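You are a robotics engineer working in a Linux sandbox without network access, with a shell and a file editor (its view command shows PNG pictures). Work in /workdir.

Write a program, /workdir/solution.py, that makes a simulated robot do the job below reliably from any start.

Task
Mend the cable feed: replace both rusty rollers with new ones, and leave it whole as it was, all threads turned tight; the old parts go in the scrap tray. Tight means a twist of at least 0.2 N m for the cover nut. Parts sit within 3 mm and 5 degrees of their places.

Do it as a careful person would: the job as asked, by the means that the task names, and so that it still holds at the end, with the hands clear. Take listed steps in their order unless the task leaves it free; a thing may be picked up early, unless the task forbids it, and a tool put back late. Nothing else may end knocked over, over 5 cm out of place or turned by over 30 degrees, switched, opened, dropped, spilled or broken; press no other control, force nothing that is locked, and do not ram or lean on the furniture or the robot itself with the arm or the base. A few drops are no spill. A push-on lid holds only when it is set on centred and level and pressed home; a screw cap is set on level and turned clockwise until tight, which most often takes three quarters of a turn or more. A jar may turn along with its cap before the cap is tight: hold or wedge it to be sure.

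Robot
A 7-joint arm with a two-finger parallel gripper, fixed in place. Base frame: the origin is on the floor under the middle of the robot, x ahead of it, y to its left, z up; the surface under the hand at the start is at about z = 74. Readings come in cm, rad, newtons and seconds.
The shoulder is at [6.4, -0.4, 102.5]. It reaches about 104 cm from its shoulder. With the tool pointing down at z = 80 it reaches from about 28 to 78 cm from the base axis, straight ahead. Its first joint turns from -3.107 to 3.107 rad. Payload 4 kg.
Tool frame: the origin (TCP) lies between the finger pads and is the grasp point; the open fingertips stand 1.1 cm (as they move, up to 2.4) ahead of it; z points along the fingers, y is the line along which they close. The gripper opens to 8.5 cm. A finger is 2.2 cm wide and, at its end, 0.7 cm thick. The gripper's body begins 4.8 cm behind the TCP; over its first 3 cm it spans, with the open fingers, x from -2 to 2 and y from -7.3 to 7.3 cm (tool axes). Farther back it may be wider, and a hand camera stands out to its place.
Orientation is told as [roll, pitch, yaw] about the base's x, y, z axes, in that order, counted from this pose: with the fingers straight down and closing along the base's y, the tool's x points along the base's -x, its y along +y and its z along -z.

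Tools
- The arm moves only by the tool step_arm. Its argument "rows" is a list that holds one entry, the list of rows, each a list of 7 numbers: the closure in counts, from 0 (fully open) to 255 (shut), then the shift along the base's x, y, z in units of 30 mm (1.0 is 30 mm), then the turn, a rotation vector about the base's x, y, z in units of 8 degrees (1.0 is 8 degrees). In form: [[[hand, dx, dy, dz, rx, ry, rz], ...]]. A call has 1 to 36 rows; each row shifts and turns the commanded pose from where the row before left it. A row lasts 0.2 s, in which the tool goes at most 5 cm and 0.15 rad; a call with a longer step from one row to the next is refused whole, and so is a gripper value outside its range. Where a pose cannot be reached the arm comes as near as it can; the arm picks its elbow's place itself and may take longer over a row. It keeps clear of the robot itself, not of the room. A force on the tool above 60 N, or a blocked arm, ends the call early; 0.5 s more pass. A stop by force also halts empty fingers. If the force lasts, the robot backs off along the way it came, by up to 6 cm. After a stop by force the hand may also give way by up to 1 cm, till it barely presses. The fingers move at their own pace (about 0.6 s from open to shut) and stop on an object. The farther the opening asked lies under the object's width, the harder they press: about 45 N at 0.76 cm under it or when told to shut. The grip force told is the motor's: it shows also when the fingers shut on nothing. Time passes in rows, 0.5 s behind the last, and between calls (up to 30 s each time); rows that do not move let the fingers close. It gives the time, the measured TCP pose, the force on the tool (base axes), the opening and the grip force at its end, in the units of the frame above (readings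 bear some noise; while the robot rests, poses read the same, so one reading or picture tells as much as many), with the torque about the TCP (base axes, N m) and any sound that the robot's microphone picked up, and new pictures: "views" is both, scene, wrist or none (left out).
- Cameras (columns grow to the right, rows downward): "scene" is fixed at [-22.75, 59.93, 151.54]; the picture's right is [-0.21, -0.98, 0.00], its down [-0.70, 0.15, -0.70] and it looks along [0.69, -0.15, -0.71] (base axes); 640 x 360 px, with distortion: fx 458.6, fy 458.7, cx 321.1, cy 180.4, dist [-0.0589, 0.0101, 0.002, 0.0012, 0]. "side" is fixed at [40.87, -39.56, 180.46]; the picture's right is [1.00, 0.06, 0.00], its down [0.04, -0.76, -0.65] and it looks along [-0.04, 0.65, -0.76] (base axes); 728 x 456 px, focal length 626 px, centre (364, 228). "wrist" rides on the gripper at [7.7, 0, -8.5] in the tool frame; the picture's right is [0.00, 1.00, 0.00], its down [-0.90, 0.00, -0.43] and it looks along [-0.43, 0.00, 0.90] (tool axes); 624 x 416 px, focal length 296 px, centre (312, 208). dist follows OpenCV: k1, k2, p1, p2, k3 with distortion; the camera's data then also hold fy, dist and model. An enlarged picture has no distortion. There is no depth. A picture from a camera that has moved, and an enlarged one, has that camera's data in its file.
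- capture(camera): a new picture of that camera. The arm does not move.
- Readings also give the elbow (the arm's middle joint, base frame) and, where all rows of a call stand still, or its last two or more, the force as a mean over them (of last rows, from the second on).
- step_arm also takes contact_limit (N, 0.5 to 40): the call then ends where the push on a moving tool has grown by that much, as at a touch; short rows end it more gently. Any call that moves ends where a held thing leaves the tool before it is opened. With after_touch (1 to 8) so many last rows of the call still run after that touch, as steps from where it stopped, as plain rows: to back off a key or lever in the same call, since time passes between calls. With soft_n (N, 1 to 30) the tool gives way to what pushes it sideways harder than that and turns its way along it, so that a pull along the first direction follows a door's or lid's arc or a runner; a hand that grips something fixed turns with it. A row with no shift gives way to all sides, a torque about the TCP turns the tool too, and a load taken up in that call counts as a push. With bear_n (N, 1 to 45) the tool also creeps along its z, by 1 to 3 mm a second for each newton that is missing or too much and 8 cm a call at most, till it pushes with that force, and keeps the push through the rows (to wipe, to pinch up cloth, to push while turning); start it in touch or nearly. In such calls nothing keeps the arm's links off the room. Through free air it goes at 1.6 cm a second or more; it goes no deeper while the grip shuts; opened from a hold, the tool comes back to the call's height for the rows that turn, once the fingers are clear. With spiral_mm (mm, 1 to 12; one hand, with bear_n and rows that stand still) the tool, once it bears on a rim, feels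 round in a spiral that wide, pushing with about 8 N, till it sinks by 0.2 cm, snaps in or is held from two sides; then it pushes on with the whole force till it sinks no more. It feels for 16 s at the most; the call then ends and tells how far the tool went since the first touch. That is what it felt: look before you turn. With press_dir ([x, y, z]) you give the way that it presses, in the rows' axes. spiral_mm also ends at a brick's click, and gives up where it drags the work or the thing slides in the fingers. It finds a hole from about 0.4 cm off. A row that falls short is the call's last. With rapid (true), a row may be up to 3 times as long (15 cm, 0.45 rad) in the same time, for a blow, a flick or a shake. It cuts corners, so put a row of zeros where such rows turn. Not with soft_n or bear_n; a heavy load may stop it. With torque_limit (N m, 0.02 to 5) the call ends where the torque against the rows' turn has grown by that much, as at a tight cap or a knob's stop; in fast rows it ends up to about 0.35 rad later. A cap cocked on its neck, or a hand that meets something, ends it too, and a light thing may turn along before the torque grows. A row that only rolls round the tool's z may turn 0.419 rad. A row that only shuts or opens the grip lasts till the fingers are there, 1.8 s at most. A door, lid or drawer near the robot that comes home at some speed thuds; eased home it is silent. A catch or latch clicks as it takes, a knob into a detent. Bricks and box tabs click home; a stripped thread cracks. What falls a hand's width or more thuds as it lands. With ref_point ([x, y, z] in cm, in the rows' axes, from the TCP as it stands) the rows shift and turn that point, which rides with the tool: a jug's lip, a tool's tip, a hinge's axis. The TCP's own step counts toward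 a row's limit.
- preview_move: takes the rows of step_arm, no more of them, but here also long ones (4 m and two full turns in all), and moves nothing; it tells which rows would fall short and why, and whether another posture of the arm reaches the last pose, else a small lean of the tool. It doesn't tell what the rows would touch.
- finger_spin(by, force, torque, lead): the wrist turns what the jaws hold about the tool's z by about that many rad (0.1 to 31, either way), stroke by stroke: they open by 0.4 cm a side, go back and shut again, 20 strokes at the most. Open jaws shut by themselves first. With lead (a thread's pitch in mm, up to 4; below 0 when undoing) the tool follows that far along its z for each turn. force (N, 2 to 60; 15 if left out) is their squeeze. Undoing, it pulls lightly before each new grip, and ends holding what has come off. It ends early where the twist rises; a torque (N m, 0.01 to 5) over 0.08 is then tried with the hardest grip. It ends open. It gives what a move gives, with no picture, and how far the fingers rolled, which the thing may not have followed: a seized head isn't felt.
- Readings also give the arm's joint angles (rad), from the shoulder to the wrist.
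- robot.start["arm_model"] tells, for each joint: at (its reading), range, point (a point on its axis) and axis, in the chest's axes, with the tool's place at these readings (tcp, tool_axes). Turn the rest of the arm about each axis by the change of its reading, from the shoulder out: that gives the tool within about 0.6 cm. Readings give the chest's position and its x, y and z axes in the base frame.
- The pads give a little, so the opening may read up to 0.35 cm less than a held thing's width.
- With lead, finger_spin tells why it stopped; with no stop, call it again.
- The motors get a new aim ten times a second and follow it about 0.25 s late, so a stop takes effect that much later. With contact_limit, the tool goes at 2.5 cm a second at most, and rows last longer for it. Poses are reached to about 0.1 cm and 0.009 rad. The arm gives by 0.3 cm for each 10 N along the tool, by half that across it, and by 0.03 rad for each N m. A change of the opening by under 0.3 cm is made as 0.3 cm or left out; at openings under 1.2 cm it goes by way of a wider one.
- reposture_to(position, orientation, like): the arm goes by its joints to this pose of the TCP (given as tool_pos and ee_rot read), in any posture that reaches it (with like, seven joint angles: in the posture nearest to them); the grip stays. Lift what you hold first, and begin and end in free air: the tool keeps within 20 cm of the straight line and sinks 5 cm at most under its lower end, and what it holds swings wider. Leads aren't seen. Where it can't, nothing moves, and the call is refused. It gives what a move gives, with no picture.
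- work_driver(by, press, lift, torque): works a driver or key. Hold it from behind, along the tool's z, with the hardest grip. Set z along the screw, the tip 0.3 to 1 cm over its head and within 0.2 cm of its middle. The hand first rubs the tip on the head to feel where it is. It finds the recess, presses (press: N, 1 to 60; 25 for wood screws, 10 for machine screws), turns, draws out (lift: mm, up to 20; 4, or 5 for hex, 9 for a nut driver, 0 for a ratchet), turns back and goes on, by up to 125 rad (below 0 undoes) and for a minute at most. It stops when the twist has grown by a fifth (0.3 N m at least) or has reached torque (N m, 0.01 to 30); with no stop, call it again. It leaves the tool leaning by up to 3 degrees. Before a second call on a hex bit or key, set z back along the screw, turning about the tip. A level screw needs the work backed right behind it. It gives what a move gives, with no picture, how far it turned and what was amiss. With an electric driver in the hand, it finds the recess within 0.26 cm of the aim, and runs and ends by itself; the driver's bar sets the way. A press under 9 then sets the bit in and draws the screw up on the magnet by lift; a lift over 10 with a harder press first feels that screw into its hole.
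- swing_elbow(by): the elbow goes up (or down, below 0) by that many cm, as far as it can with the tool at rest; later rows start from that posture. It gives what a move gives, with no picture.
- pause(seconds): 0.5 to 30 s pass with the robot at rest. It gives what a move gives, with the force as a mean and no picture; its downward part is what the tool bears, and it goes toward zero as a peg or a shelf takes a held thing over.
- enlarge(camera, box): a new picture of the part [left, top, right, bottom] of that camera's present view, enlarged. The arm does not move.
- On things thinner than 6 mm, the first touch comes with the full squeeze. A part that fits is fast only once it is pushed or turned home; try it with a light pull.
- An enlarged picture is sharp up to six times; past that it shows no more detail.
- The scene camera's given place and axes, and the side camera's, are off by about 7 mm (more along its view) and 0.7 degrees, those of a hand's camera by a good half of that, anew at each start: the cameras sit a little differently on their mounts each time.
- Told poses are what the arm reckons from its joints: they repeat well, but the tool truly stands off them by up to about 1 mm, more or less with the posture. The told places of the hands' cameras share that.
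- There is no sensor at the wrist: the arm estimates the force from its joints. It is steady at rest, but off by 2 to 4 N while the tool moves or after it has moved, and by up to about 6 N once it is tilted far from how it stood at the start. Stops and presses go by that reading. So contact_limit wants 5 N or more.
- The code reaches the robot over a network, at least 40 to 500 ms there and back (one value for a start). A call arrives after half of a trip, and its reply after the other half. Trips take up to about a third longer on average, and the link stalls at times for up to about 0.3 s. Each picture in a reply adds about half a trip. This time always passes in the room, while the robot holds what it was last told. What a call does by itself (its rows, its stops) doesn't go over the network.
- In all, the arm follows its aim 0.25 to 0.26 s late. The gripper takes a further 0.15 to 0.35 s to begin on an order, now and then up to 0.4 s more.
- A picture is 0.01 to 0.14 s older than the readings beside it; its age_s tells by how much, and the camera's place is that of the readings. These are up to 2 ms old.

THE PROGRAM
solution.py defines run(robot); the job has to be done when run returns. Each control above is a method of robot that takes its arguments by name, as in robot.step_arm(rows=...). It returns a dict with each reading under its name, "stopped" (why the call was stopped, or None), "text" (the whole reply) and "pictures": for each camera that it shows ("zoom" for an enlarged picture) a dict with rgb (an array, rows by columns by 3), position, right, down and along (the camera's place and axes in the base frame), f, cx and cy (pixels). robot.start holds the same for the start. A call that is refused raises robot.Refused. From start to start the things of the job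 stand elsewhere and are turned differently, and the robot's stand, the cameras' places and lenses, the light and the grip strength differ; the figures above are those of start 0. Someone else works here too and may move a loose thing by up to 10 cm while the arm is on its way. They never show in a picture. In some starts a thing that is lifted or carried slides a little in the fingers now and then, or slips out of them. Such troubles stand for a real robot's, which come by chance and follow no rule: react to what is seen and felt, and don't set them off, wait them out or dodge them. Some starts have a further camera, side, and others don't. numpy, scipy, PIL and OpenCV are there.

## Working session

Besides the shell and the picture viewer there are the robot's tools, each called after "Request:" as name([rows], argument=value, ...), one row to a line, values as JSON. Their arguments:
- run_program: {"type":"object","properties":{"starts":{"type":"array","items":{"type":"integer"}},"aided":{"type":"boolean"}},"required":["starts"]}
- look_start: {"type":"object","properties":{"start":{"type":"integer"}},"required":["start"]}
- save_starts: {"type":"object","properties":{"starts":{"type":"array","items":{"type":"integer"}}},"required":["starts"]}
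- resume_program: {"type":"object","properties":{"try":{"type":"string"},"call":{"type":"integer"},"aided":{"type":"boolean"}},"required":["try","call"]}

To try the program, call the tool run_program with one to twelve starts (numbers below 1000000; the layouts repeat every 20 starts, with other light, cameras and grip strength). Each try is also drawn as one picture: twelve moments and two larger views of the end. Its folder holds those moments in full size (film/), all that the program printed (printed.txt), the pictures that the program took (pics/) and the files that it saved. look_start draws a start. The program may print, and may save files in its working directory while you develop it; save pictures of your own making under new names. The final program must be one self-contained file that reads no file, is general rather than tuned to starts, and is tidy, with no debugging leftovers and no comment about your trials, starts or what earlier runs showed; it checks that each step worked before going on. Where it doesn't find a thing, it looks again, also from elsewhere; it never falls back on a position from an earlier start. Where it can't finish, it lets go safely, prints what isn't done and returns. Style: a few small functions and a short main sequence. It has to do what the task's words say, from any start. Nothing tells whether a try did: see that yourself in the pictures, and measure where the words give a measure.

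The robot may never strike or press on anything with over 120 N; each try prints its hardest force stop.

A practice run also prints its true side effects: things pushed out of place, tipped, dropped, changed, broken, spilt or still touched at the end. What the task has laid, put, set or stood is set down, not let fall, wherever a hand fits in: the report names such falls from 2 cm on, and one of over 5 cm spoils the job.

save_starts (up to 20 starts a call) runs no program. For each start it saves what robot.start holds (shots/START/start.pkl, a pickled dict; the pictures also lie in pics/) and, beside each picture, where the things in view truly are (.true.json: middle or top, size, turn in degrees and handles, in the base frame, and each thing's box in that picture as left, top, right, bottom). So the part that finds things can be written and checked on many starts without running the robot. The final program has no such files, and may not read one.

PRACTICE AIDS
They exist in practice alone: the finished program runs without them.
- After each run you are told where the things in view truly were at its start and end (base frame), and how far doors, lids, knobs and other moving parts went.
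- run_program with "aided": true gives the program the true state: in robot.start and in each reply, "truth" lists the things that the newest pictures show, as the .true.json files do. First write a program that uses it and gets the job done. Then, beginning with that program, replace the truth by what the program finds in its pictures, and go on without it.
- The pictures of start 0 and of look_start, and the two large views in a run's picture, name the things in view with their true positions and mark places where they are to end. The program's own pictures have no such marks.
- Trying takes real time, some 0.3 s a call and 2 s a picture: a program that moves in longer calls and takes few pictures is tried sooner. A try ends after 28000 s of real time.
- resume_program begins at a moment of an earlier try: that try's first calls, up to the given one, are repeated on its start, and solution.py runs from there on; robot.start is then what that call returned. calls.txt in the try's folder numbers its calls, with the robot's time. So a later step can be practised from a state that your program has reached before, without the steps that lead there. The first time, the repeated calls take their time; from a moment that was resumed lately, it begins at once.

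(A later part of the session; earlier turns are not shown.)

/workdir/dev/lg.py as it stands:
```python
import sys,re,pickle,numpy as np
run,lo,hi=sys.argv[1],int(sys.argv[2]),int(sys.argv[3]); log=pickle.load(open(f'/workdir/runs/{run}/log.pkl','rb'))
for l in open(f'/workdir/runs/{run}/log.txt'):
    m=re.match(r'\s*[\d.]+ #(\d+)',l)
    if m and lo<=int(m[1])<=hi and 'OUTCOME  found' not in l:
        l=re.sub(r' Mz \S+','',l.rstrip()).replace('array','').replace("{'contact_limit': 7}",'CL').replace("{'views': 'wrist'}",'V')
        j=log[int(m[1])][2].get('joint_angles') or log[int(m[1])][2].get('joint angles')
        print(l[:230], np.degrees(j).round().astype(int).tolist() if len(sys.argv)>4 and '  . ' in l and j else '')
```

```bash
cd /workdir; sed -n 330,700p src/main.py
```

```text
    def read(self, reply):
        self.at, self.turn = np.array(reply["tool_pos"]), Rotation.from_euler("xyz", reply["ee_rot"])
        self.width = reply["width"]
        if self.held and not self.grips(self.held):
            self.fallen, self.held = (self.held, self.at), None
            raise Mishap(f"the {self.fallen[0].name} slipped out of the fingers")
        return reply

    def grips(self, part):
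        return abs(self.width - part.width) < 0.25

    @property
    def yaw(self):
        return self.angles(self.at, self.turn)[2]

    @staticmethod
    def angles(at, turn):
        roll, pitch, yaw = turn.as_euler("xyz", degrees=True)
        return np.array([roll, pitch, nearest_angle(yaw, easy_yaw(at))])

    def follow(self, poses, **options):
        """Goes through the poses, one row each. Tells whether a limit among the options stopped it."""
        rows, at, turn = [], self.at, self.turn
        for next_at, next_turn in poses:
            shift, spin = np.round(next_at - at, 2), np.round((next_turn * turn.inv()).as_rotvec(), 3)
            at, turn = at + shift, Rotation.from_rotvec(spin) * turn
            rows.append(np.r_[self.closure, shift / 3, np.degrees(spin) / 8].tolist())
        for first in range(0, len(rows), 36):
            reply = self.read(self.robot.step_arm(rows=[rows[first:first + 36]], **options))
            if reply["stopped"] and options:
                return True
            if reply["stopped"] or "out of reach" in reply["text"]:
                raise Mishap("the arm could not follow its path")
        return False

    def move(self, at, turn=None, pace=4.0, **options):
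        turn = self.turn if turn is None else turn
        first, last = self.angles(self.at, self.turn), self.angles(at, turn)
        count = int(max(np.linalg.norm(at - self.at) / pace, np.linalg.norm(last - first) / 7.5)) + 1
        turns = Rotation.from_euler("xyz", np.linspace(first, last, count + 1)[1:], degrees=True)
        return self.follow(zip(np.linspace(self.at, at, count + 1)[1:], turns), **options)

    def go(self, at, yaw):
        self.move(at, upright(at, yaw))

    def feel(self, at, turn=None):
        """Moves slowly and tells whether it met something. The force reading is rough, so it takes two stops."""
        return all(self.move(at, turn, pace=0.25, contact_limit=7) for _ in range(2))

    def roll(self, angle, rise=0.0, **options):
        shares = np.linspace(0, 1, int(abs(angle) / 22) + 2)[1:]
        return self.follow([(self.at + share * rise * UP, yawed(share * angle) * self.turn) for share in shares],
                           **options)

    def stay(self, rows=1, **options):
        return self.read(self.robot.step_arm(rows=[[[self.closure, 0, 0, 0, 0, 0, 0]] * rows], **options))

    def open(self, width):
        closure, self.held = float(255 * (1 - width / FULL_OPENING)), None
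        if abs(closure - self.closure) > 1:
            self.closure = closure
            self.stay()

    def shut(self, part):
        self.closure = 255.0
        self.stay()
        if not self.grips(part):
            raise Mishap(f"the fingers did not close on the {part.name}")

    def unwind(self, at):
        """Goes to a pose in free air by the joints, with the elbow up and the wrist joint centred."""
        yaw = nearest_angle(easy_yaw(at), 0)
        like = [float(np.radians(heading(at - SHOULDER))), 0.3, 0, 1.55, 0, 1.3, 0]
        self.read(self.robot.reposture_to(position=at.tolist(), orientation=[0, 0, float(np.radians(yaw))], like=like))

    def view(self, picture):
        return View(picture, self.at + self.turn.apply(self.mount[0]), (self.turn * self.mount[1]).as_matrix())

    def look(self):
        return self.view(self.stay(views="wrist")["pictures"]["wrist"])

    def hold(self):
        """Where the held part's top sits in the hand and how it is turned there; None if it is not to be seen."""
        part = self.held
        self.stay()
        middles = self.at - self.turn.apply(np.outer(part.grip + np.arange(0, 2.1, 0.5), UP))
        leans = np.outer(np.arange(-36, 37, 6), [0, 1, 0])
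        box = [110, 116, 514, 385] if part is COVER else [192, 176, 432, 336]
        view = self.view(self.robot.enlarge(camera="wrist", box=box)["pictures"]["zoom"])
        top, turn, quality = leaning_pose(view, part, middles, self.turn, leans, (0.5, 0.5, 0.5, 0, 10))
        return (self.turn.inv().apply(top - self.at), self.turn.inv() * turn) if quality > 0.45 else None

    def calibrate(self, sightings, studs):
        """Corrects the camera's mount so that all sightings of the two stud tips agree; returns the tips."""
        offset, axes = self.mount
        at, turns, rays, index = (np.array(column) for column in zip(*sightings))
        turns = Rotation.from_quat(turns)

        def mount(x):
            return offset + x[:3], axes * Rotation.from_rotvec(x[3:6], degrees=True)

        def tips(x):
            return np.c_[x[6:10].reshape(2, 2), np.full(2, x[10])]

        def misfit(x):
            eyes, sights = at + turns.apply(mount(x)[0]), (turns * mount(x)[1]).apply(rays)
            miss = eyes + sights * ((x[10] - eyes[:, 2]) / sights[:, 2])[:, None] - tips(x)[index]
            return np.r_[miss[:, :2].ravel(), apart(*tips(x)) - 2 * STUD_U, 0.05 * x[:6],
                         0.2 * (x[10] - ROUGH_BENCH_Z - STUD_HEIGHT)]

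        first = least_squares(misfit, np.r_[np.zeros(6), studs[:, :2].ravel(), studs[0, 2]])
        fit = least_squares(misfit, first.x, loss="cauchy", f_scale=0.04)
        if len(sightings) < 8 or np.median(abs(fit.fun)) > 0.05:
            raise Mishap("the views of the feed do not agree")
        self.mount = mount(fit.x)
        return tips(fit.x)


# ---------------------------------------------------------------- the bench

class Bench:
    """The feed's frame, and a map of where the bench around it is bare."""
    HALF, STEP = 50, 0.4

    def __init__(self, studs):
        self.origin = studs.mean(0) - STUD_HEIGHT * UP
        self.yaw = nearest_angle(heading(np.cross(studs[1] - studs[0], UP)), easy_yaw(self.origin), 180)
        self.turn = yawed(self.yaw + 90)
        self.grid = plane_grid(self.origin, self.HALF, self.STEP)
        self.bare = np.zeros(self.grid.shape[:2], bool)
        self.last_seen = {NUT: [], ROLLER: [], RUSTY: [], COVER: []}
        self.snags = []

    def point(self, u, v, height):
        """u runs along the studs, v away from the robot."""
        return self.origin + self.turn.apply([u, v, height])

    def local(self, points):
        return (points - self.origin) @ self.turn.as_matrix()

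    def above(self, point, height):
        return at_height(point, self.origin[2] + height)

    def note(self, view):
        """Updates the map. The lower half of a picture may show the fingers, so it can only add bare bench."""
        colours = view.colours(self.grid)
        plain_sight = np.isfinite(colours[..., 0]) & (view.pixels(self.grid)[..., 1] < view.centre[1])
        self.bare = ndimage.binary_opening(is_wood(colours), np.ones((3, 3))) | (self.bare & ~plain_sight)

    def sample(self, field, points):
        cells = (points - self.origin)[..., 1::-1] / self.STEP + len(field) // 2
        return ndimage.map_coordinates(field, np.moveaxis(cells, -1, 0), order=1, mode="nearest")

    def room(self, points, apart_from=None):
        """The distance to the nearest thing on the bench, or to its edge; below zero over them."""
        taken = ndimage.binary_opening(~self.bare, np.ones((2, 2)), border_value=1)
        for top in sum(self.last_seen.values(), []):
            taken |= apart(self.grid, top) < 1.6
        if apart_from is not None:
            taken &= apart(self.grid, apart_from) > 2.4
        distance = ndimage.distance_transform_edt(~taken) - ndimage.distance_transform_edt(taken)
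        return self.sample(distance * self.STEP, points)

    def feed_room(self, points, level=0.0):
        """The distance to the nearest piece of the feed that is higher than level; below zero inside it."""
        u, v, _ = np.moveaxis(abs(self.local(points)), -1, 0)
        pieces = ((PLATE_HEIGHT, np.maximum(u - PLATE_HALF_SIZE[0], v - PLATE_HALF_SIZE[1])),
                  (BODY_HEIGHT, np.maximum(0.56 * u + 0.83 * v, v) - 4.15), (ROLLER_HEIGHT, np.hypot(u, v) - 3.5),
                  (STUD_HEIGHT, np.hypot(u - STUD_U, v) - 1.2), (np.inf, np.hypot(u, v) - 1.5))
        return np.min([distance for height, distance in pieces if height > level], axis=0)

    def headroom(self, points):
        """The distance to whatever is large enough to be tall; below zero over it."""
        core = ndimage.distance_transform_edt(~self.bare) * self.STEP > 7.5
        return self.sample(ndimage.distance_transform_edt(~core) * self.STEP - 7.5, points)

    def is_loose(self, point):
        """Whether a thing seen here lies on the bench, rather than on the feed or in the background."""
        return self.headroom(point[None])[0] > 0 and self.feed_room(point) > 0.6

    def could_rest(self, part, others, middles, axes):
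        """Whether a part could lie in these poses: over the bench or the feed, and clear of the other things."""
        foot = self.local(middles)[:, 2] - (abs(axes[:, 2]) * part.height + apart(axes, 0) * part.width) / 2
        ground = np.select([self.feed_room(middles, PLATE_HEIGHT) < 0, self.feed_room(middles) < 0],
                           [BODY_HEIGHT, PLATE_HEIGHT])
        free = [np.linalg.norm(middles - other, axis=1) > 0.55 * part.width for other in others]
        return np.all([foot > ground - 0.5, (ground > 0) | (foot < TRAY_RIM + 0.4), *free], axis=0)

    def carry_height(self, point, yaw):
        """A held part goes no higher than the feed calls for, so that a fall does it little harm."""
        room = self.feed_room(point + yawed(yaw).apply(FINGER_OUTLINE), BODY_HEIGHT).min()
        return np.clip(TRAVEL_HEIGHT - 1.5 * (room - 1.8), CARRY_HEIGHT, TRAVEL_HEIGHT)

    def clear_yaw(self, top):
        """The yaw that keeps fingers, hand and camera clearest of the things around a part."""
        twists = np.arange(-150, 151, 5)
        yaws = easy_yaw(top) + twists
        turns = yawed(yaws[:, None]).as_matrix().transpose(0, 2, 1)
        room = self.feed_room(top + FINGER_OUTLINE @ turns, self.local(top)[2] - 1.4)
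        if self.feed_room(top) > 0:
            room = np.minimum(room, self.room(top + FINGER_OUTLINE @ turns, top))
        fingers = (np.clip(1.0 - room, 0, 3) ** 2).sum(1)
        hand = np.maximum(2.0 - self.headroom(top + HAND_OUTLINE @ turns), 0).sum(1)
        failed = sum(abs(nearest_angle(yaws - yaw, 0, 180)) < 18 for place, yaw in self.snags if apart(place, top) < 1)
        return yaws[(fingers + hand + 0.02 * abs(twists) + 100 * failed).argmin()]

    def parking(self, part, near, leaning=False):
        """A bare place on the robot's side of the feed, close to a point. A leaning hand needs more space."""
        ends = np.outer([-4.5, 0, 4.5] if part is COVER else [0], self.turn.apply([1, 0, 0]))
        room, reach = self.room(self.grid[:, :, None] + ends).min(2), apart(self.grid, SHOULDER)
        handy = (self.local(self.grid)[..., 1] < 0) & (room > 3.6) & (33 < reach) & (reach < 67)
        if leaning:
            handy &= (44 < reach) & (reach < 62) & (self.feed_room(self.grid, BODY_HEIGHT) > 12)
        if not handy.any():
            raise Mishap(f"there is no free place for the {part.name}")
        merit = np.minimum(room, 5.5) - 0.08 * apart(self.grid, near)
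        return self.grid[handy][merit[handy].argmax()] + part.height * UP

    def tray(self, view):
        """The middle of the largest green patch on the bench, the yaw of its short side and its size, or None."""
        grid = plane_grid(self.origin + TRAY_RIM * UP, self.HALF, 0.2)
        green = ndimage.binary_opening(is_green(view.colours(grid)), iterations=2)
        labels, count = ndimage.label(ndimage.binary_dilation(green, iterations=8))
        areas = np.bincount(labels[green], minlength=count + 1)
        if areas.max() < 300:
            return None
        middle, size, yaw = cv2.minAreaRect(np.float32(grid[green & (labels == areas.argmax())][:, :2]))
        return self.above(middle, TRAY_FLOOR), yaw + 90 * (size[0] > size[1]), np.sort(size)[::-1]


# ---------------------------------------------------------------- the job

class Job:
    def __init__(self, robot):
        self.robot, self.arm, self.bench = robot, Arm(robot), None
        self.tray_place, self.pins, self.scrapped, self.tight = None, [], [], set()

    # ------------------------------------------------ getting about and looking

    def hop(self, point, yaw, height):
        """Goes straight to a height over a point; with a part in the hand, at the height for carrying it."""
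        arm, bench = self.arm, self.bench
        if not arm.held:
            return arm.go(bench.above(point, height), yaw)
        yaw = nearest_angle(yaw, easy_yaw(point))
        count = int(max(apart(point, arm.at) / 2.2, abs(yaw - arm.yaw) / 7.5)) + 1
        path = [(bench.above(at, bench.carry_height(at, angle)), angle)
                for at, angle in zip(np.linspace(arm.at, point, count + 1), np.linspace(arm.yaw, yaw, count + 1))]
        if abs(path[0][0][2] - arm.at[2]) > 0.5:
            arm.go(*path[0])
        arm.follow((at, upright(at, angle)) for at, angle in path[1:])

    def travel(self, point, yaw, height=TRAVEL_HEIGHT):
        """Goes over a point. Behind the feed stands the leaflet, so long ways and turns pass in front of it."""
        arm, bench = self.arm, self.bench
        if not arm.held and bench.local(arm.at)[2] < TRAVEL_HEIGHT - 0.5:
            self.hop(arm.at, arm.yaw, TRAVEL_HEIGHT)
        if apart(point, arm.at) > 3 or abs(nearest_angle(yaw - arm.yaw, 0)) > 20:
            for end, end_yaw in ((arm.at, arm.yaw), (bench.above(point, height), yaw)):
                u, v, end_height = bench.local(end)
                if v > 3:
                    self.hop(bench.point(u, 0, 0), end_yaw, end_height)
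        self.hop(point, yaw, height)

    def look(self):
        view = self.arm.look()
        if not self.arm.held:
            self.bench.note(view)
        return view

    def survey(self):
        """Yields views that together cover the bench: first one round, then more from other places."""
        for u, v, twist in ((0, -2, 0), (-18, -2, -90), (18, -2, 90), (-15, -8, 0), (15, -8, 0),
                            (-28, 0, -60), (6, -6, -90), (-6, -6, 90), (26, 0, 60)):
            self.travel(self.bench.point(u, v, 0), self.bench.yaw + twist, SURVEY_HEIGHT)
            yield self.look()

    def loose(self, view, part, around, reach):
        return [top for top in spot(view, part, self.bench.above(around, part.height), reach)
                if self.bench.is_loose(top) and all(apart(top, scrap) > 2 for scrap in self.scrapped)]

    def seated(self, part, top, yaw, within=0.25):
        """Whether the part is seen at this place on the feed."""
        self.travel(top, yaw)
        return bool(spot(self.look(), part, top, within))

    def likely_places(self, part):
        while self.bench.last_seen[part]:
            yield self.bench.last_seen[part].pop()
        for view in self.survey():
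            yield from self.loose(view, part, self.bench.origin, 45)

    def find(self, part):
        """Looks for a part on the bench until it is seen from right above; returns its top and a yaw to take it."""
        for place in self.likely_places(part):
            self.travel(place, self.bench.yaw if part is COVER else self.bench.clear_yaw(place))
            view = self.look()
            for top in self.loose(view, part, place, 12):
                return standing_pose(view, part, top, self.bench.yaw if part is COVER else self.bench.clear_yaw(top))
        self.arm.fallen = part, self.bench.origin
        raise Mishap(f"no {part.name} stands on the bench")

    def tray_places(self):
        for _ in range(3):
            if self.tray_place is not None:
                yield self.tray_place
        for view in self.survey():
            tray = self.bench.tray(view)
            if tray:
                yield tray[:2]

    def find_tray(self):
        """Looks at the whole tray from above and notes what lies in it; returns its middle and yaw."""
        for middle, yaw in self.tray_places():
            yaw = nearest_angle(yaw, easy_yaw(middle), 180)
            self.travel(middle + yawed(yaw).apply([3, 0, 0]), yaw)
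            view = self.look()
            tray = self.bench.tray(view)
            self.tray_place = tray and tray[:2]
            if tray and (abs(tray[2] - TRAY_SIZE - 0.3) < 1.2).all():
                middle, yaw = self.tray_place
                if not self.arm.held:
                    self.scrapped = [top for top in spot(view, RUSTY, middle + RUSTY.height * UP, 7)
                                     if (abs(yawed(-yaw).apply(top - middle)[1::-1]) < TRAY_SIZE / 2).all()]
                return middle, nearest_angle(yaw, self.arm.yaw, 180)
        raise Mishap("the scrap tray is not to be seen")

    def seats(self, part):
        """Where the tops of the nuts, or of the three rollers, sit on the feed."""
        if part is NUT:
            return [self.stud(side) + THREAD_LENGTH / 2 * UP for side in (-1, 1)]
        return [*self.pins, 3 * self.bench.point(0, 0, ROLLER_HEIGHT) - sum(self.pins)]

    def find_fallen(self, part, place):
        """Looks round a place from three sides, then again from close by; returns the part's middle and axis."""
        bench, others = self.bench, [top - part.height / 2 * UP for top in self.seats(part) + self.scrapped]
        others += [top - kind.height / 2 * UP for kind, tops in bench.last_seen.items() for top in tops]
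        for reach, height, least in ((12, 16, 0.17), (1.5, TRAVEL_HEIGHT, 0.24)):
            views = []
            for twist in (-110, 0, 110):
                self.travel(place, easy_yaw(place) + twist, height)
                views.append(self.look())
            box = bench.above(place - reach, 0.6), bench.above(place + reach, COVER_HEIGHT + 1)
            place, axis, score = lying_pose(views, part, *box, partial(bench.could_rest, part, others))
            if score < least:
                return None
        return place, axis

    # ------------------------------------------------ taking and putting

    def straddle(self, part, top, yaw, gap, pitch=0):
        """Lowers the open fingers round a part from above it, at least far enough for a shallow grip."""
        grip = top + part.grip * UP
        self.arm.open(part.width + gap)
        blocked = any(self.arm.feel(grip + over * UP, upright(grip, yaw) * pitched(pitch)) for over in (2.2, 0))
        if blocked and self.arm.at[2] > grip[2] + 0.6:
            self.bench.snags.append((top, yaw))
            raise Mishap(f"the fingers met something over the {part.name}")

    def lift(self, part):
        """Draws a gripped part straight up out of its seat. Tells whether it came free."""
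        self.arm.held = part
        if self.arm.move(self.arm.at + (part.depth + 0.8) * UP, pace=0.4, contact_limit=12):
            self.arm.held = None
        return self.arm.held is part

    def take(self, part, top, yaw, gap, pitch=0):
        self.straddle(part, top, yaw, gap, pitch)
        self.arm.shut(part)
        if not self.lift(part):
            raise Mishap(f"the {part.name} did not come free")
```

```bash
cd /workdir; sed -n 700,1100p src/main.py
```

```text
            raise Mishap(f"the {part.name} did not come free")

    def pick(self, part):
        """Takes a part from the bench. It may have been moved, so the last look is from close by."""
        for _ in range(TRIES):
            self.arm.open(part.width + 1.6)
            top, yaw = self.find(part)
            self.travel(top, yaw)
            self.arm.go(top + (part.grip + 4.5) * UP, yaw)
            view = self.arm.look()
            for close in spot(view, part, top, 1.5):
                if part is NUT and spot(view, UPTURNED_NUT, close, 0.5):
                    self.arm.fallen = part, close
                    raise Mishap("the nut lies upside down")
                return self.take(part, *standing_pose(view, part, close, yaw), gap=1.6)
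            self.bench.last_seen[part].append(top)
        raise Mishap(f"the {part.name} is not where it was seen")

    def lower(self, top, yaw, depth, hold):
        """Lowers the held part, level, till it touches. Returns the TCP's height at which it is home."""
        offset, tilt = hold
        turn = yawed(yaw) * tilt.inv()
        home = top - turn.apply(offset)
        self.arm.move(home + (depth + 1.6) * UP, turn)
        self.arm.move(home + (depth + 0.6) * UP, turn)
        self.arm.feel(self.arm.at - (depth + 0.9) * UP)
        return home[2]

    def set_down(self, top, yaw):
        """Stands the held part on the bench or in the tray."""
        part = self.arm.held
        self.travel(top, yaw)
        hold = self.arm.hold()
        home = self.lower(top, yaw, 0.4 if hold else 1.5, hold or (-part.grip * UP, LEVEL))
        if self.arm.at[2] > home + (0.7 if hold else 2.0):
            raise Mishap(f"something is in the way of the {part.name}")
        self.arm.open(part.width + 1.0)

    def park(self):
        """Puts the held part on a free place. One that had fallen is not yet known to stand upright there."""
        part = self.arm.held
        top = self.bench.parking(part, self.arm.at)
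        self.bench.bare &= apart(self.bench.grid, top) > part.width / 2
        self.set_down(top, self.bench.yaw if part is COVER else self.bench.clear_yaw(top))
        if self.arm.fallen:
            self.arm.fallen = part, top
        else:
            self.bench.last_seen[part].append(top)
        self.travel(top, self.arm.yaw)
        self.look()

    def tip(self, part, middle, axis):
        """Takes a part across its axis and puts it down with the hand leaning, up to 75 degrees nearer to upright."""
        arm, bench, top = self.arm, self.bench, middle + part.height / 2 * UP
        tilt, twist = np.degrees(np.arccos(axis[2])), nearest_angle(heading(-axis) - easy_yaw(top), 0)
        yaw = easy_yaw(top) + np.clip(twist, -150, 150) if 25 < tilt < 155 else bench.clear_yaw(top)
        pitch = -15 if tilt > 75 and bench.feed_room(top, BODY_HEIGHT) > 10 else 0
        self.travel(top, yaw)
        self.take(part, top, yaw, 1.6, pitch)
        place = bench.above(bench.parking(part, bench.point(-20, -5, 0), leaning=True), part.width / 2)
        yaw = easy_yaw(place) + 60 * np.sign(bench.local(place)[0])
        self.travel(place, yaw)
        self.lower(place, yaw, 0.6, (pitched(-pitch).apply(middle - top - part.grip * UP), pitched(-min(tilt, 60))))
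        arm.open(part.width + 1.0)
        arm.fallen = part, place
        self.withdraw()

    def stand_up(self, part, place):
        """Stands a fallen part upright on the bench. Tells whether it was found near the place."""
        for _ in range(TRIES):
            found = self.find_fallen(part, place)
            if not found:
                return False
            middle, axis = found
            if part is not NUT:
                axis = axis * np.sign(axis @ (UP + 0.5 * unit(at_height(middle - SHOULDER, 0))))
            top = middle + part.height / 2 * UP
            if axis[2] < 0.9:
                self.tip(part, middle, axis)
            elif self.bench.is_loose(top) and self.bench.local(top)[2] < part.height + 0.3:
                self.bench.last_seen[part].append(self.bench.above(top, part.height))
                return True
            else:
                self.travel(top, self.bench.clear_yaw(top))
                self.take(part, top, self.arm.yaw, gap=1.6)
                self.park()
            place = self.arm.fallen[1]
        raise Mishap(f"the {part.name} does not stand upright")

    def recover(self):
        """After a slip, a small part is back in its seat or lies somewhere, most likely close by."""
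        part, place = self.arm.fallen
        if part is not COVER and not any(apart(top, place) < 1 and self.seated(part, top, self.arm.yaw, 0.6)
                                         for top in self.seats(part)):
            elsewhere = [self.bench.point(u, -6, 0) for u in (0, -20, 20)]
            if not any(self.stand_up(part, around) for around in (place, *elsewhere)):
                print(f"The fallen {part.name} is not to be seen.")
        self.arm.fallen = None

    def fit(self, part, top, yaw):
        """Fetches a part and slides it onto its pin or studs."""
        self.pick(part)
        self.travel(top, yaw)
        hold = self.arm.hold()
        if not hold or abs(hold[0][0]) > 0.7 or lean(hold[1]) > 7:
            raise Mishap(f"the {part.name} sits askew in the fingers")
        home = self.lower(top, yaw, part.depth, hold)
        if self.arm.at[2] > home + 0.3:
            self.arm.stay(3, bear_n=8, spiral_mm=4)
        if abs(self.arm.at[2] - home) > 0.35:
            raise Mishap(f"the {part.name} did not slide home")
        self.arm.open(part.width + 0.8)

    def withdraw(self):
        """Raises the empty hand clear of everything and brings the arm back to its easiest posture."""
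        if self.bench:
            self.travel(self.arm.at, self.arm.yaw, SURVEY_HEIGHT)
            self.arm.unwind(self.bench.point(self.bench.local(self.arm.at)[0] / 2, -4, SURVEY_HEIGHT))

    def let_go(self):
        """Puts down whatever the hand holds and withdraws."""
        for _ in range(TRIES):
            try:
                if self.arm.held:
                    self.park()
                self.arm.open(max(self.arm.width + 0.8, 3.4) if self.arm.closure == 255 else self.arm.width)
                return self.withdraw()
            except (Mishap, self.robot.Refused) as mishap:
                print("While letting go:", mishap)

    # ------------------------------------------------ the steps

    def glimpse_feed(self):
        """Sweeps the camera over the bench till it sees two nuts with the cover's boss between them."""
        bearing = red_bearing(self.robot.start)
        for swing, radius in ((0, 55), (0, 45), (20, 50), (-20, 50), (45, 45), (-45, 45)):
            place = at_height(SHOULDER + yawed(bearing + swing).apply([radius, 0, 0]), ROUGH_BENCH_Z + 35)
            self.arm.unwind(place)
            view = self.arm.look()
            for nuts in combinations(spot(view, NUT, at_height(place, ROUGH_BENCH_Z + STUD_HEIGHT), 40), 2):
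                boss = np.mean(nuts, axis=0) + (COVER_HEIGHT - STUD_HEIGHT) * UP
                if abs(apart(*nuts) - 2 * STUD_U) < 0.8 and spot(view, COVER, boss, 1):
                    return np.array(nuts)
        raise Mishap("the feed is not to be seen")

    def find_feed(self):
        """Finds the studs and calibrates the hand camera on them, from all sides, two heights and leaning."""
        arm, studs, sightings = self.arm, self.glimpse_feed(), []
        rough = Bench(studs)
        for twist, roll, over in ((0, 0, 17), (-120, 0, 8), (-45, 0, 6), (0, -22, 8), (0, 22, 8), (45, 0, 6), (120, 0, 8)):
            turn = yawed(rough.yaw + twist) * Rotation.from_euler("x", roll, degrees=True)
            arm.move(studs.mean(0) + turn.apply(over * UP), turn)
            view = arm.look()
            for index, stud in enumerate(studs):
                for top in spot(view, NUT, stud, 2):
                    sightings.append((arm.at, arm.turn.as_quat(), (stud_tip(view, top) - view.position) @ view.axes, index))
        self.bench = Bench(arm.calibrate(sightings, studs))

    def find_supplies(self):
        """Maps the bench and notes the tray and the new rollers."""
        rollers = self.bench.last_seen[ROLLER]
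        for count, view in enumerate(self.survey(), 1):
            for top in self.loose(view, ROLLER, self.bench.origin, 45):
                if all(apart(top, known) > 2.5 for known in rollers):
                    rollers.append(top)
            tray = self.bench.tray(view)
            if tray and (self.tray_place is None or tray[2].prod() > 0.9 * TRAY_SIZE.prod()):
                self.tray_place = tray[:2]
            if count >= 3 and len(rollers) >= 2 and self.tray_place:
                return
        raise Mishap("the tray or the new rollers are not to be seen")

    def stud(self, side):
        return self.bench.point(side * STUD_U, 0, STUD_HEIGHT)

    def nut_on(self, side):
        return self.seated(NUT, self.stud(side) + 0.3 * UP, self.bench.yaw, within=0.6)

    def nut_top(self, side):
        """Looks how high the nut stands on its stud."""
        stud = self.stud(side)
        self.travel(stud, self.arm.yaw)
        view = self.look()
        for seen in spot(view, NUT, stud, 0.8):
            seen, _ = standing_pose(view, NUT, seen, 0)
            ray = seen - view.position
            return at_height(stud, stud[2] + ray[2] * (stud - seen)[:2] @ ray[:2] / (ray[:2] @ ray[:2]))
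        raise Mishap("there is no nut on the stud")

    def regrip_nut(self, stud, twist):
        self.arm.open(NUT.width + 0.85)
        self.arm.roll(easy_yaw(stud) + twist - self.arm.yaw)
        if apart(self.arm.at, stud) > 0.06:
            self.arm.move(at_height(stud, self.arm.at[2]), yawed(self.arm.yaw))
        self.arm.shut(NUT)

    def remove_nut(self, side):
        stud, rise = self.stud(side), THREAD_PITCH * STROKE / 360
        self.travel(stud, easy_yaw(stud) - STROKE / 2)
        self.straddle(NUT, self.nut_top(side), self.arm.yaw, gap=0.85)
        self.arm.shut(NUT)
        for stroke in range(1, 14):
            self.arm.roll(STROKE, rise)
            if stroke * rise > THREAD_LENGTH and self.lift(NUT):
                return self.park()
            self.regrip_nut(stud, -STROKE / 2)
        raise Mishap("the nut did not come off")

    def remove_cover(self):
        top = self.bench.point(0, 0, COVER_HEIGHT)
        self.travel(top, self.bench.yaw)
        self.take(COVER, top, self.bench.yaw, gap=1.4)
        self.park()

    def cover_on(self):
        return self.seated(COVER, self.bench.point(0, 0, COVER_HEIGHT), self.bench.yaw)

    def find_rusty(self):
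        middle = self.bench.point(0, 0, ROLLER_HEIGHT)
        for twist in (0, 50, -50):
            self.travel(middle + yawed(self.bench.yaw + twist).apply([3, 0, 0]), self.bench.yaw + twist)
            view = self.look()
            self.pins = [standing_pose(view, RUSTY, top, 0)[0] for top in spot(view, RUSTY, middle, 3)]
            if len(self.pins) == 2:
                return
        raise Mishap("two rusty rollers are not to be seen")

    def pin_pose(self, index):
        """A roller's place, and the yaw at which the fingers pass its neighbours."""
        top = self.pins[index]
        return top, nearest_angle(heading(top - self.bench.origin), easy_yaw(top), 180)

    def scrap_roller(self, index):
        if self.seated(RUSTY, *self.pin_pose(index), within=0.6):
            self.take(RUSTY, *self.pin_pose(index), gap=0.75)
        else:
            self.pick(RUSTY)
        middle, yaw = self.find_tray()
        slots = middle + yawed(yaw).apply([(x, y, RUSTY.height) for y in (0, -2.5, 2.5) for x in (-2.5, 2.5)])
        self.set_down(max(slots, key=lambda slot: min([4.5] + [apart(slot, top) for top in self.scrapped])), yaw)

    def in_tray(self, count):
        self.find_tray()
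        return len(self.scrapped) >= count

    def tighten_nut(self, side):
        """Runs the nut down with long strokes of the wrist, then turns it tight against a torque limit."""
        arm, stud = self.arm, self.stud(side)
        self.travel(stud, easy_yaw(stud) + STROKE / 2)
        self.straddle(NUT, self.nut_top(side), arm.yaw, gap=0.85)
        for _ in range(7):
            self.regrip_nut(stud, STROKE / 2)
            if arm.roll(-STROKE, -THREAD_PITCH * STROKE / 360, torque_limit=TIGHT_TORQUE):
                break
        self.regrip_nut(stud, 0)
        for _ in range(3):
            reply = arm.read(self.robot.finger_spin(by=12, force=30, lead=10 * THREAD_PITCH, torque=TIGHT_TORQUE))
            arm.closure = 255 * (1 - arm.width / FULL_OPENING)
            if "rose to the torque" in reply["text"]:
                return self.tight.add(side)
        raise Mishap("the nut did not come tight")

    def nut_tight(self, side):
        return side in self.tight and self.nut_top(side)[2] < self.stud(side)[2] + THREAD_LENGTH / 2

    def steps(self):
        """Each step's name, its action, and the check that it has worked (None: the action checks itself)."""
        yield "find the feed", self.find_feed, None
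        yield "find the tray and the new rollers", self.find_supplies, None
        for side in (-1, 1):
            yield "take off a nut", partial(self.remove_nut, side), lambda side=side: not self.nut_on(side)
        yield "take off the cover", self.remove_cover, lambda: not self.cover_on()
        yield "find the rusty rollers", self.find_rusty, None
        for index in (0, 1):
            yield "scrap a rusty roller", partial(self.scrap_roller, index), partial(self.in_tray, index + 1)
        for index in (0, 1):
            yield ("fit a new roller", lambda index=index: self.fit(ROLLER, *self.pin_pose(index)),
                   lambda index=index: self.seated(ROLLER, *self.pin_pose(index)))
        yield ("fit the cover", lambda: self.fit(COVER, self.bench.point(0, 0, COVER_HEIGHT), self.bench.yaw),
               self.cover_on)
        for side in (-1, 1):
            yield ("put on a nut", lambda side=side: self.fit(NUT, self.stud(side) + THREAD_LENGTH * UP, self.bench.yaw),
                   partial(self.nut_on, side))
            yield "tighten a nut", partial(self.tighten_nut, side), partial(self.nut_tight, side)

    def achieve(self, name, action, check):
        """Repeats an action till its check holds, and puts things in order between the attempts."""
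        for attempt in range(TRIES + 2):
            try:
                if attempt:
                    self.let_go()
                    if self.arm.fallen:
                        self.recover()
                    if check and check():
                        return True
                action()
                if not check or check():
                    return True
            except (Mishap, self.robot.Refused) as mishap:
                print(f"{name}: {mishap}")
        return False


def run(robot):
    job = Job(robot)
    steps = list(job.steps())
    while steps and job.achieve(*steps[0]):
        steps.pop(0)
    job.let_go()
    print("Not done: " + ", ".join(name for name, *_ in steps) if steps else "The feed is mended.")
```

```bash
cd /workdir; python3 dev/lg.py 018_start5 800 880 j | cut -c1-260; cat runs/018_start5/printed.txt | head -80; cat dev/drops2.py
```

```text
2156.8 #800    . step_a 10 CL [24.64, 62.05, 77.52] [  -0.2   -0.2 -107. ] F [2.0, -1.3, 0.0] w 2.96 41.9 stops so far: 1, the hardest at 83 N TOUCH [75, 61, 5, 56, -6, 63, 3]
2156.8 #800 TRUTH feed cover [24.6, 62.1, 75.5] yaw -115.0 tilt 0 inhand 
2158.3 #801    . step_a 6 CL [24.63, 62.05, 77.51] [   0.    -0.2 -107. ] F [1.7, -1.5, -0.1] w 2.96 41.9 stops so far: 1, the hardest at 83 N TOUCH [75, 61, 6, 56, -5, 63, 3]
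2158.3 #801 lower [24.64 62.06 75.63] -106.72 1.50 ([-0.   -0.   -0.95],R[0. 0. 0.]) -> 76.58 
2159.7 #802    . step_a 1  [24.63, 62.05, 77.51] [   0.    -0.2 -107. ] F [1.5, -1.1, -0.3] w 4.17 0.1 stops so far: 1, the hardest at 83 N [75, 61, 6, 56, -5, 63, 3]
2161.8 #803    . step_a 3  [24.67, 62.0, 86.88] [  -0.1    0.3 -106.7] F [2.7, -0.6, -1.1] w 4.17 0.0 stops so far: 1, the hardest at 83 N [75, 55, 5, 52, -5, 74, 3]
2163.4 #804    . step_a 1  [24.68, 62.11, 86.97] [   0.1   -0.2 -107.2] F [1.2, -0.9, -1.2] w 4.17 0.0 stops so far: 1, the hardest at 83 N [75, 55, 5, 50, -5, 75, 2]
2164.2 #805    . step_a 1 V [24.66, 62.12, 86.96] [   0.1   -0.2 -107.2] F [1.4, -1.0, -1.5] w 4.17 0.1 stops so far: 1, the hardest at 83 N [75, 55, 5, 50, -5, 75, 2]
2168.0 #806    . step_a 15  [24.62, 62.07, 89.9] [  0.    0.1 143.4] F [1.4, 0.9, 0.2] w 4.17 0.0 stops so far: 1, the hardest at 83 N [83, 55, 28, 49, -23, 80, -99]
2168.9 #807    . step_a 1 V [24.62, 62.05, 89.96] [ -0.1   0.  143.5] F [1.4, -0.5, 1.0] w 4.17 0.0 stops so far: 1, the hardest at 83 N [83, 55, 28, 49, -23, 80, -99]
2172.8 #808    . step_a 15  [24.67, 62.04, 89.96] [   0.3    0.  -106.9] F [1.8, 0.1, -0.6] w 4.17 0.1 stops so far: 1, the hardest at 83 N [75, 54, 6, 48, -4, 78, 2]
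2173.7 #809    . step_a 1 V [24.65, 62.04, 89.93] [   0.3    0.  -107. ] F [1.8, 0.2, -0.7] w 4.17 0.1 stops so far: 1, the hardest at 83 N [75, 54, 6, 48, -5, 78, 2]
2177.6 #810    . step_a 15  [24.63, 62.05, 89.95] [-0.3  0.   3.5] F [1.0, -0.2, -0.3] w 4.17 0.1 stops so far: 1, the hardest at 83 N [68, 55, -16, 47, 13, 80, 104]
2178.4 #811    . step_a 1 V [24.63, 62.08, 89.95] [-0.3  0.   3.5] F [1.1, 0.0, -0.1] w 4.17 0.0 stops so far: 1, the hardest at 83 N [68, 55, -16, 47, 13, 80, 104]
2178.4 #811 lying_pose new roller [12.64 50.06 74.53] [36.64 74.06 83.33] -> ([24.81 62.12 75.16],[ 0.35  0.02 -0.94],0.50) 
2201.3 #812    . step_a 30  [24.74, 62.15, 86.89] [  0.    0.2 143.1] F [1.5, -0.3, -0.4] w 4.17 0.0 stops so far: 1, the hardest at 83 N [83, 57, 27, 51, -23, 77, -99]
2202.1 #813    . step_a 1 V [24.77, 62.14, 86.92] [  0.    0.2 143.1] F [1.6, -0.4, 0.0] w 4.17 0.1 stops so far: 1, the hardest at 83 N [83, 57, 27, 51, -23, 77, -99]
2205.9 #814    . step_a 15  [24.85, 62.1, 86.91] [   0.2    0.1 -107. ] F [1.4, -0.7, -1.5] w 4.17 0.1 stops so far: 1, the hardest at 83 N [75, 55, 5, 51, -4, 74, 2]
2206.8 #815    . step_a 1 V [24.83, 62.09, 86.9] [   0.2    0.1 -107.2] F [1.7, -0.8, -1.4] w 4.17 0.0 stops so far: 1, the hardest at 83 N [75, 55, 5, 51, -4, 74, 2]
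2210.7 #816    . step_a 15  [24.82, 62.12, 86.91] [-0.1 -0.4  3.5] F [2.4, -1.1, 0.0] w 4.17 0.0 stops so far: 1, the hardest at 83 N [67, 57, -18, 50, 16, 75, 103]
2211.6 #817    . step_a 1 V [24.79, 62.13, 86.94] [-0.1 -0.4  3.5] F [2.5, -0.6, 0.0] w 4.17 0.0 stops so far: 1, the hardest at 83 N [67, 57, -18, 50, 16, 75, 103]
2211.6 #817 lying_pose new roller [23.31 60.62 74.53] [26.31 63.62 83.33] -> ([24.88 62.11 75.37],[ 0.4   0.05 -0.92],0.42) 
2211.6 #817 clear_yaw [24.88 62.11 76.22] -> -106.91 
2228.7 #818    . step_a 15  [24.93, 62.12, 86.95] [   0.1    0.  -107. ] F [1.5, -0.2, -0.5] w 4.17 0.1 stops so far: 1, the hardest at 83 N [75, 55, 5, 50, -4, 74, 2]
2230.0 #819    . step_a 1  [24.92, 62.11, 86.93] [   0.1    0.  -106.9] F [1.8, -0.1, -0.4] w 4.76 0.1 stops so far: 1, the hardest at 83 N [75, 55, 5, 50, -4, 74, 2]
2236.8 #820    . step_a 31 CL [24.87, 62.09, 79.37] [   0.1    0.  -106.9] F [2.1, -1.4, -0.7] w 4.76 0.0 stops so far: 1, the hardest at 83 N [75, 60, 5, 55, -4, 65, 2]
2239.3 #821    . step_a 9 CL [24.83, 62.14, 77.15] [  -0.1    0.4 -106.9] F [1.5, 0.0, 0.2] w 4.76 0.2 stops so far: 1, the hardest at 83 N [75, 61, 6, 57, -6, 62, 3]
2242.0 #822    . step_a 1  [24.85, 62.1, 77.19] [  -0.1    0.4 -106.9] F [1.8, 0.5, 2.9] w 2.96 42.0 stops so far: 1, the hardest at 83 N [75, 61, 6, 57, -6, 62, 3]
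2244.1 #823    . step_a 7 {'contact_limit': 12} [24.84, 62.09, 79.8] [  -0.1    0.4 -106.9] F [0.7, -0.3, -1.5] w 2.96 42.1 stops so far: 1, the hardest at 83 N [75, 59, 5, 56, -5, 65, 3]
2244.1 #823 parking new roller [24.84 62.09 79.8 ] -> [17.44 65.66 75.63] 
2244.1 #823 clear_yaw [17.44 65.66 75.63] -> -99.88 
2245.1 #824    . step_a 1  [24.9, 62.12, 81.41] [   0.1   -0.2 -106.9] F [1.1, -0.5, -1.2] w 2.96 41.7 stops so far: 1, the hardest at 83 N [75, 59, 6, 54, -5, 68, 3]
2247.3 #825    . step_a 4  [17.41, 65.64, 81.47] [  -0.1    0.2 -100.3] F [1.6, 0.4, -2.5] w 2.96 41.8 stops so far: 1, the hardest at 83 N [81, 61, 4, 48, -4, 71, 1]
2247.3 #825 TRUTH feed cover [17.4, 65.5, 79.8] yaw -110.0 tilt 0 inhand 
2248.2 #826    . step_a 1  [17.42, 65.64, 81.47] [  -0.1    0.2 -100.3] F [1.5, 0.4, -2.4] w 2.96 41.9 stops so far: 1, the hardest at 83 N [81, 61, 4, 48, -4, 71, 1]
2248.2 #827 hold -> ([ 0.72 -0.01 -2.  ],R[-0.  26.2 -0. ]) 
2251.6 #828    . step_a 4  [17.5, 66.17, 80.5] [ -0.1 -10.9 -99.6] F [1.6, -0.7, -2.2] w 2.96 42.0 out of reach, approached as far as the arm can: row 2 (row 2: joint 4 at its end (1 is at the shoulder); short by 0.3 cm and 0.035  [80, 83, 5, 2, -5, 106, 0]
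2251.6 #828 TRUTH feed cover [17.4, 65.7, 78.8] yaw -109.0 tilt 11 inhand 
2251.6 #828 OUTCOME  mishap the arm could not follow its path 
2252.4 #829    . step_a 1 V [17.49, 66.17, 80.47] [ -0.2 -10.9 -99.6] F [1.5, -0.6, -2.0] w 2.96 41.8 stops so far: 1, the hardest at 83 N [80, 83, 5, 2, -5, 106, 0]
2252.4 #829 OUTCOME  end [(([-11. ,   3.7,   0.9]), 0), (([15.5, -8. ,  1.7]), 90)] seen [([-11. ,   3.8,   1.7])] 
450 The fallen nut is not to be seen.
554 The fallen nut is not to be seen.
801 The fallen nut is not to be seen.
844 While letting go: the arm could not follow its path
863 take off the cover: the cover slipped out of the fingers
1944 While letting go: the arm could not follow its path
1955 While letting go: something is in the way of the new roller

# ======== drop experiment with the program's own recovery
_NAMES = {'nut': 'cover nut', 'new roller': 'feed roller', 'rusty roller': 'rusty roller', 'cover': 'feed cover'}
def _truth(): return next(([t for t in q['truth'] if 'centre' in t] for n, k, q in _LOG[::-1] if 'wrist' in q.get('pictures', {}) and q.get('truth')), [])
def _state(job, part): return [(job.bench.local(np.array(t['centre'])).round(1), t['tilt']) for t in _truth() if t['name'] == _NAMES[part.name]]
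def _drop(job, seat, rng, high):
    arm, b, part = job.arm, job.bench, job.arm.held
    a = np.radians(rng.uniform(160, 380)); d = b.turn.apply([np.cos(a), np.sin(a), 0])
    at = seat + d * rng.uniform(2, 8)
    job.travel(at, b.yaw + rng.uniform(-60, 60))
    if high: arm.go(b.above(at, high), arm.yaw)
    v = d * rng.choice([-1, 1]) * rng.uniform(0, 0.5)
    arm.held = None; arm.closure = float(255 * (1 - (part.width + 0.8) / FULL_OPENING))
    arm.follow([(arm.at + v * k, arm.turn) for k in (1, 2)]); arm.stay(4); arm.fallen = part, arm.at
    _say('OUTCOME drop', part.name, b.local(arm.at).round(1))
_ff = Job.find_fallen
def _find_fallen(job, part, place):
    r = _ff(job, part, place)
    _say('OUTCOME  found', r and (job.bench.local(r[0]).round(1), round(np.degrees(np.arccos(r[1][2])))), 'truth', _state(job, part)); return r
Job.find_fallen = _find_fallen
def _series(job, part, seats, rng, n):
    for k in range(n):
        try: job.pick(part); _drop(job, seats[rng.integers(len(seats))], rng, rng.choice([0, 11]))
        except Mishap as m: _say('OUTCOME pick failed', m)
        for attempt in range(5):
            try: job.let_go(); job.arm.fallen and job.recover(); break
            except (Mishap, job.robot.Refused) as m: _say('OUTCOME  mishap', m)
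        job.look(); _say('OUTCOME  end', _state(job, part), 'seen', [job.bench.local(t).round(1) for t in job.bench.last_seen[part]])
def _run(robot):
    job = Job(robot); steps = list(job.steps()); rng = np.random.default_rng(int(abs(robot.start['tool_pos'][0]) * 100))
    for s in steps[:4]: job.achieve(*s)
    _series(job, NUT, [job.stud(-1), job.stud(1)], rng, 4)
    for s in steps[4:8]: job.achieve(*s)
    _series(job, ROLLER, job.pins, rng, 4)
```

```bash
cd /workdir; cat dev/wrap.py dev/rp.py dev/zs.py; ls runs | tail -30
```

```text
# ======== development wrapper (not part of the final program)
import pickle as _pk, time as _tm, traceback as _tb
np.set_printoptions(precision=2, suppress=True, legacy='1.25', linewidth=200)
_LOG = []; _SEEN = []; _OUT = []; _T = [0.0, 0]; _print = print
def _say(*a): _OUT.append('%6.1f #%d ' % tuple(_T) + ' '.join(str(x) for x in a))
def print(*a): _say('PRINT', *a); _print('%.0f' % _T[0], *a)
class _Proxy:
    def __init__(s, robot):
        s._r = robot; s.start = robot.start; s.Refused = robot.Refused; s._keep('start', {}, robot.start)
    def _keep(s, name, kw, r):
        q = dict(r); q['pictures'] = {k: {**p, 'rgb': cv2.imencode('.png', p['rgb'][:, :, ::-1])[1]} for k, p in (r.get('pictures') or {}).items()}
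        _LOG.append((name, kw, q)); _T[:] = [r.get('time', _T[0]), len(_LOG) - 1]
        if 'tool_pos' in r:
            extra = [l[:150] for l in r['text'].split('\n') if l.split(':')[0] not in ('time','tool_pos','ee_rot','force','moment','width','finger_force','joint angles','elbow','chest position','chest axes','mean force') and not l.startswith('joints allow')]
            extra = ['TOUCH' if 'changed by as much' in l else l for l in extra]
            _say('   .', name[:6], len(kw['rows'][0]) if 'rows' in kw else '', {k: v for k, v in kw.items() if k not in ('rows', 'like', 'position', 'orientation')} or '', r['tool_pos'], np.degrees(r['ee_rot']).round(1), 'F', r['force'], 'Mz', r['moment'][2], 'w', r['width'], r['finger_force'], *extra)
        for t in r.get('truth') or []:
            if 'centre' not in t: continue
            old = [o for o in _SEEN if o[0] == t['name'] and np.linalg.norm(np.array(o[1]) - t['centre']) < 0.35 and abs(o[2] - t.get('tilt', 0)) < 4]
            if not old and t['name'] not in ('scrap', 'leaflet'):
                _SEEN.append((t['name'], t['centre'], t.get('tilt', 0))); _say('TRUTH', t['name'], t['centre'], 'yaw', t.get('yaw'), 'tilt', t.get('tilt'), 'inhand' if 'tool_pos' not in r or np.linalg.norm(np.array(r['tool_pos']) - t['centre']) < 3 else '')
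    def __getattr__(s, name):
        f = getattr(s._r, name)
        def call(**kw):
            try: r = f(**kw)
            except s.Refused as e:
                _LOG.append((name, kw, {'refused': str(e)})); _say('REFUSED', name, e); raise
            s._keep(name, kw, r); return r
        return call
def _fmt(x):
    if isinstance(x, Part): return x.name
    if isinstance(x, Rotation): return 'R' + str(x.as_euler('xyz', degrees=True).round(1))
    if isinstance(x, list) and x and isinstance(x[0], View): return '_'
    if isinstance(x, (list, tuple)): return '(' + ','.join(map(_fmt, x[:6])) + ')'
    if isinstance(x, float): return '%.2f' % x
    if isinstance(x, (np.ndarray, int, bool, str, type(None), np.bool_)): return str(x).replace('\n', '')[:90]
    return '_'
def _trace(owner, name):
    f = getattr(owner, name) if owner else globals()[name]
    def g(*a, **k):
        r = f(*a, **k); _say(name, *[_fmt(x) for x in a if _fmt(x) != '_'], '->', _fmt(r)); return r
    setattr(owner, name, g) if owner else globals().__setitem__(name, g)
for _o, _ns in ((None, 'spot standing_pose red_bearing lying_pose'), (Arm, 'hold'), (Bench, 'tray parking clear_yaw'), (Job, 'achieve lower nut_top glimpse_feed tip stand_up')):
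    for _n in _ns.split(): _trace(_o, _n)
_cal = Arm.calibrate
def _calibrate(s, sightings, studs):
    m = s.mount; r = _cal(s, sightings, studs)
    res = []
    for at, q, ray, i in sightings:
        t = Rotation.from_quat(q); e = at + t.apply(s.mount[0]); d = (t * s.mount[1]).apply(ray); res.append(apart(e + d * (r[0, 2] - e[2]) / d[2], r[i]))
    _say('calibrate', len(sightings), r.ravel(), 'sep', apart(*r).round(3), 'dmount', s.mount[0] - m[0], (m[1].inv() * s.mount[1]).as_rotvec(degrees=True), 'res', np.array(res)); return r
Arm.calibrate = _calibrate
_run = run
def run(robot):
    try: _run(_Proxy(robot))
    except Exception: _say('CRASH', _tb.format_exc()); _print(_tb.format_exc()[-600:])
    finally:
        _pk.dump(_LOG, open('log.pkl', 'wb')); open('log.txt', 'w').write('\n'.join(_OUT) + '\n')
"""Offline replay of a logged run through the present src/main.py (+wrap)."""
import pickle,sys,cv2,numpy as np,importlib.util,types
class Refused(Exception): pass
class End(BaseException): pass
def dec(q):
    q=dict(q); q['pictures']={k:{**p,'rgb':cv2.imdecode(p['rgb'],1)[:,:,::-1].copy()} for k,p in q.get('pictures',{}).items()}; return q
def module():
    S=types.ModuleType('S'); exec(compile(open('/workdir/src/main.py').read(),'main','exec'),S.__dict__); return S
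class Fake:
    Refused=Refused
    def __init__(s,run,upto=10**9):
        s.log=pickle.load(open(f'/workdir/runs/{run}/log.pkl','rb')); s.i=0; s.start=dec(s.log[0][2]); s.upto=upto
    def __getattr__(s,name):
        def call(**kw):
            s.i+=1
            if s.i>=len(s.log) or s.i>s.upto: raise End()
            n,k,q=s.log[s.i]
            if n!=name or k.get('views')!=kw.get('views'): print('diverged at',s.i,n,name); raise End()
            if 'refused' in q: raise Refused(q['refused'])
            return dec(q)
        return call
def replay(run,upto=10**9,S=None,n=None):
    S=S or module(); f=Fake(run,upto); job=S.Job(f)
    try:
        for st in list(job.steps())[:n]:
            if not job.achieve(*st): break
    except End: pass
    return S,job,f
def view(job,f,i):
    """the View of call i, with the job's calibration"""
    j=i
    while 'tool_pos' not in f.log[j][2]: j-=1
    job.arm.held=None; job.arm.read(f.log[j][2]); p=dec(f.log[i][2])['pictures']; return job.arm.view(p.get('zoom') or p['wrist'])
def pics(f): return [i for i,(n,k,q) in enumerate(f.log) if i and q.get('pictures')]
import sys; from rp import *
# zs.py cols run:i,j,k run:...   (montage of logged pictures)
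ims=[]; cols=int(sys.argv[1]); W=1872//cols if cols>3 else 624
for a in sys.argv[2:]:
    run,idx=a.split(':'); f=Fake(run)
    z=[i for i in pics(f) if f.log[i][0]=='enlarge']
    for i in idx.split(','):
        i=z[int(i[1:])] if i[0]=='z' else int(i)
        p=dec(f.log[i][2])['pictures']; im=cv2.resize(list(p.values())[0]['rgb'][:,:,::-1],(W,W*2//3),interpolation=cv2.INTER_AREA); cv2.putText(im,f'{run[-7:]} #{i}',(4,16),0,0.5,(0,255,255),1); ims.append(im)
while len(ims)%cols: ims.append(np.zeros_like(ims[0]))
cv2.imwrite('/workdir/tmp/m.png',np.vstack([np.hstack(ims[i:i+cols]) for i in range(0,len(ims),cols)]))
014_start15
014_start16
014_start19
014_start21
014_start7
014_start9
015_start11
015_start12
015_start13
015_start14
015_start15
015_start16
015_start19
015_start21
015_start7
015_start9
016_start1
016_start11
016_start12
016_start15
016_start3
016_start7
017_start0
017_start15
017_start2
017_start5
018_start0
018_start2
018_start5
018_start8
```

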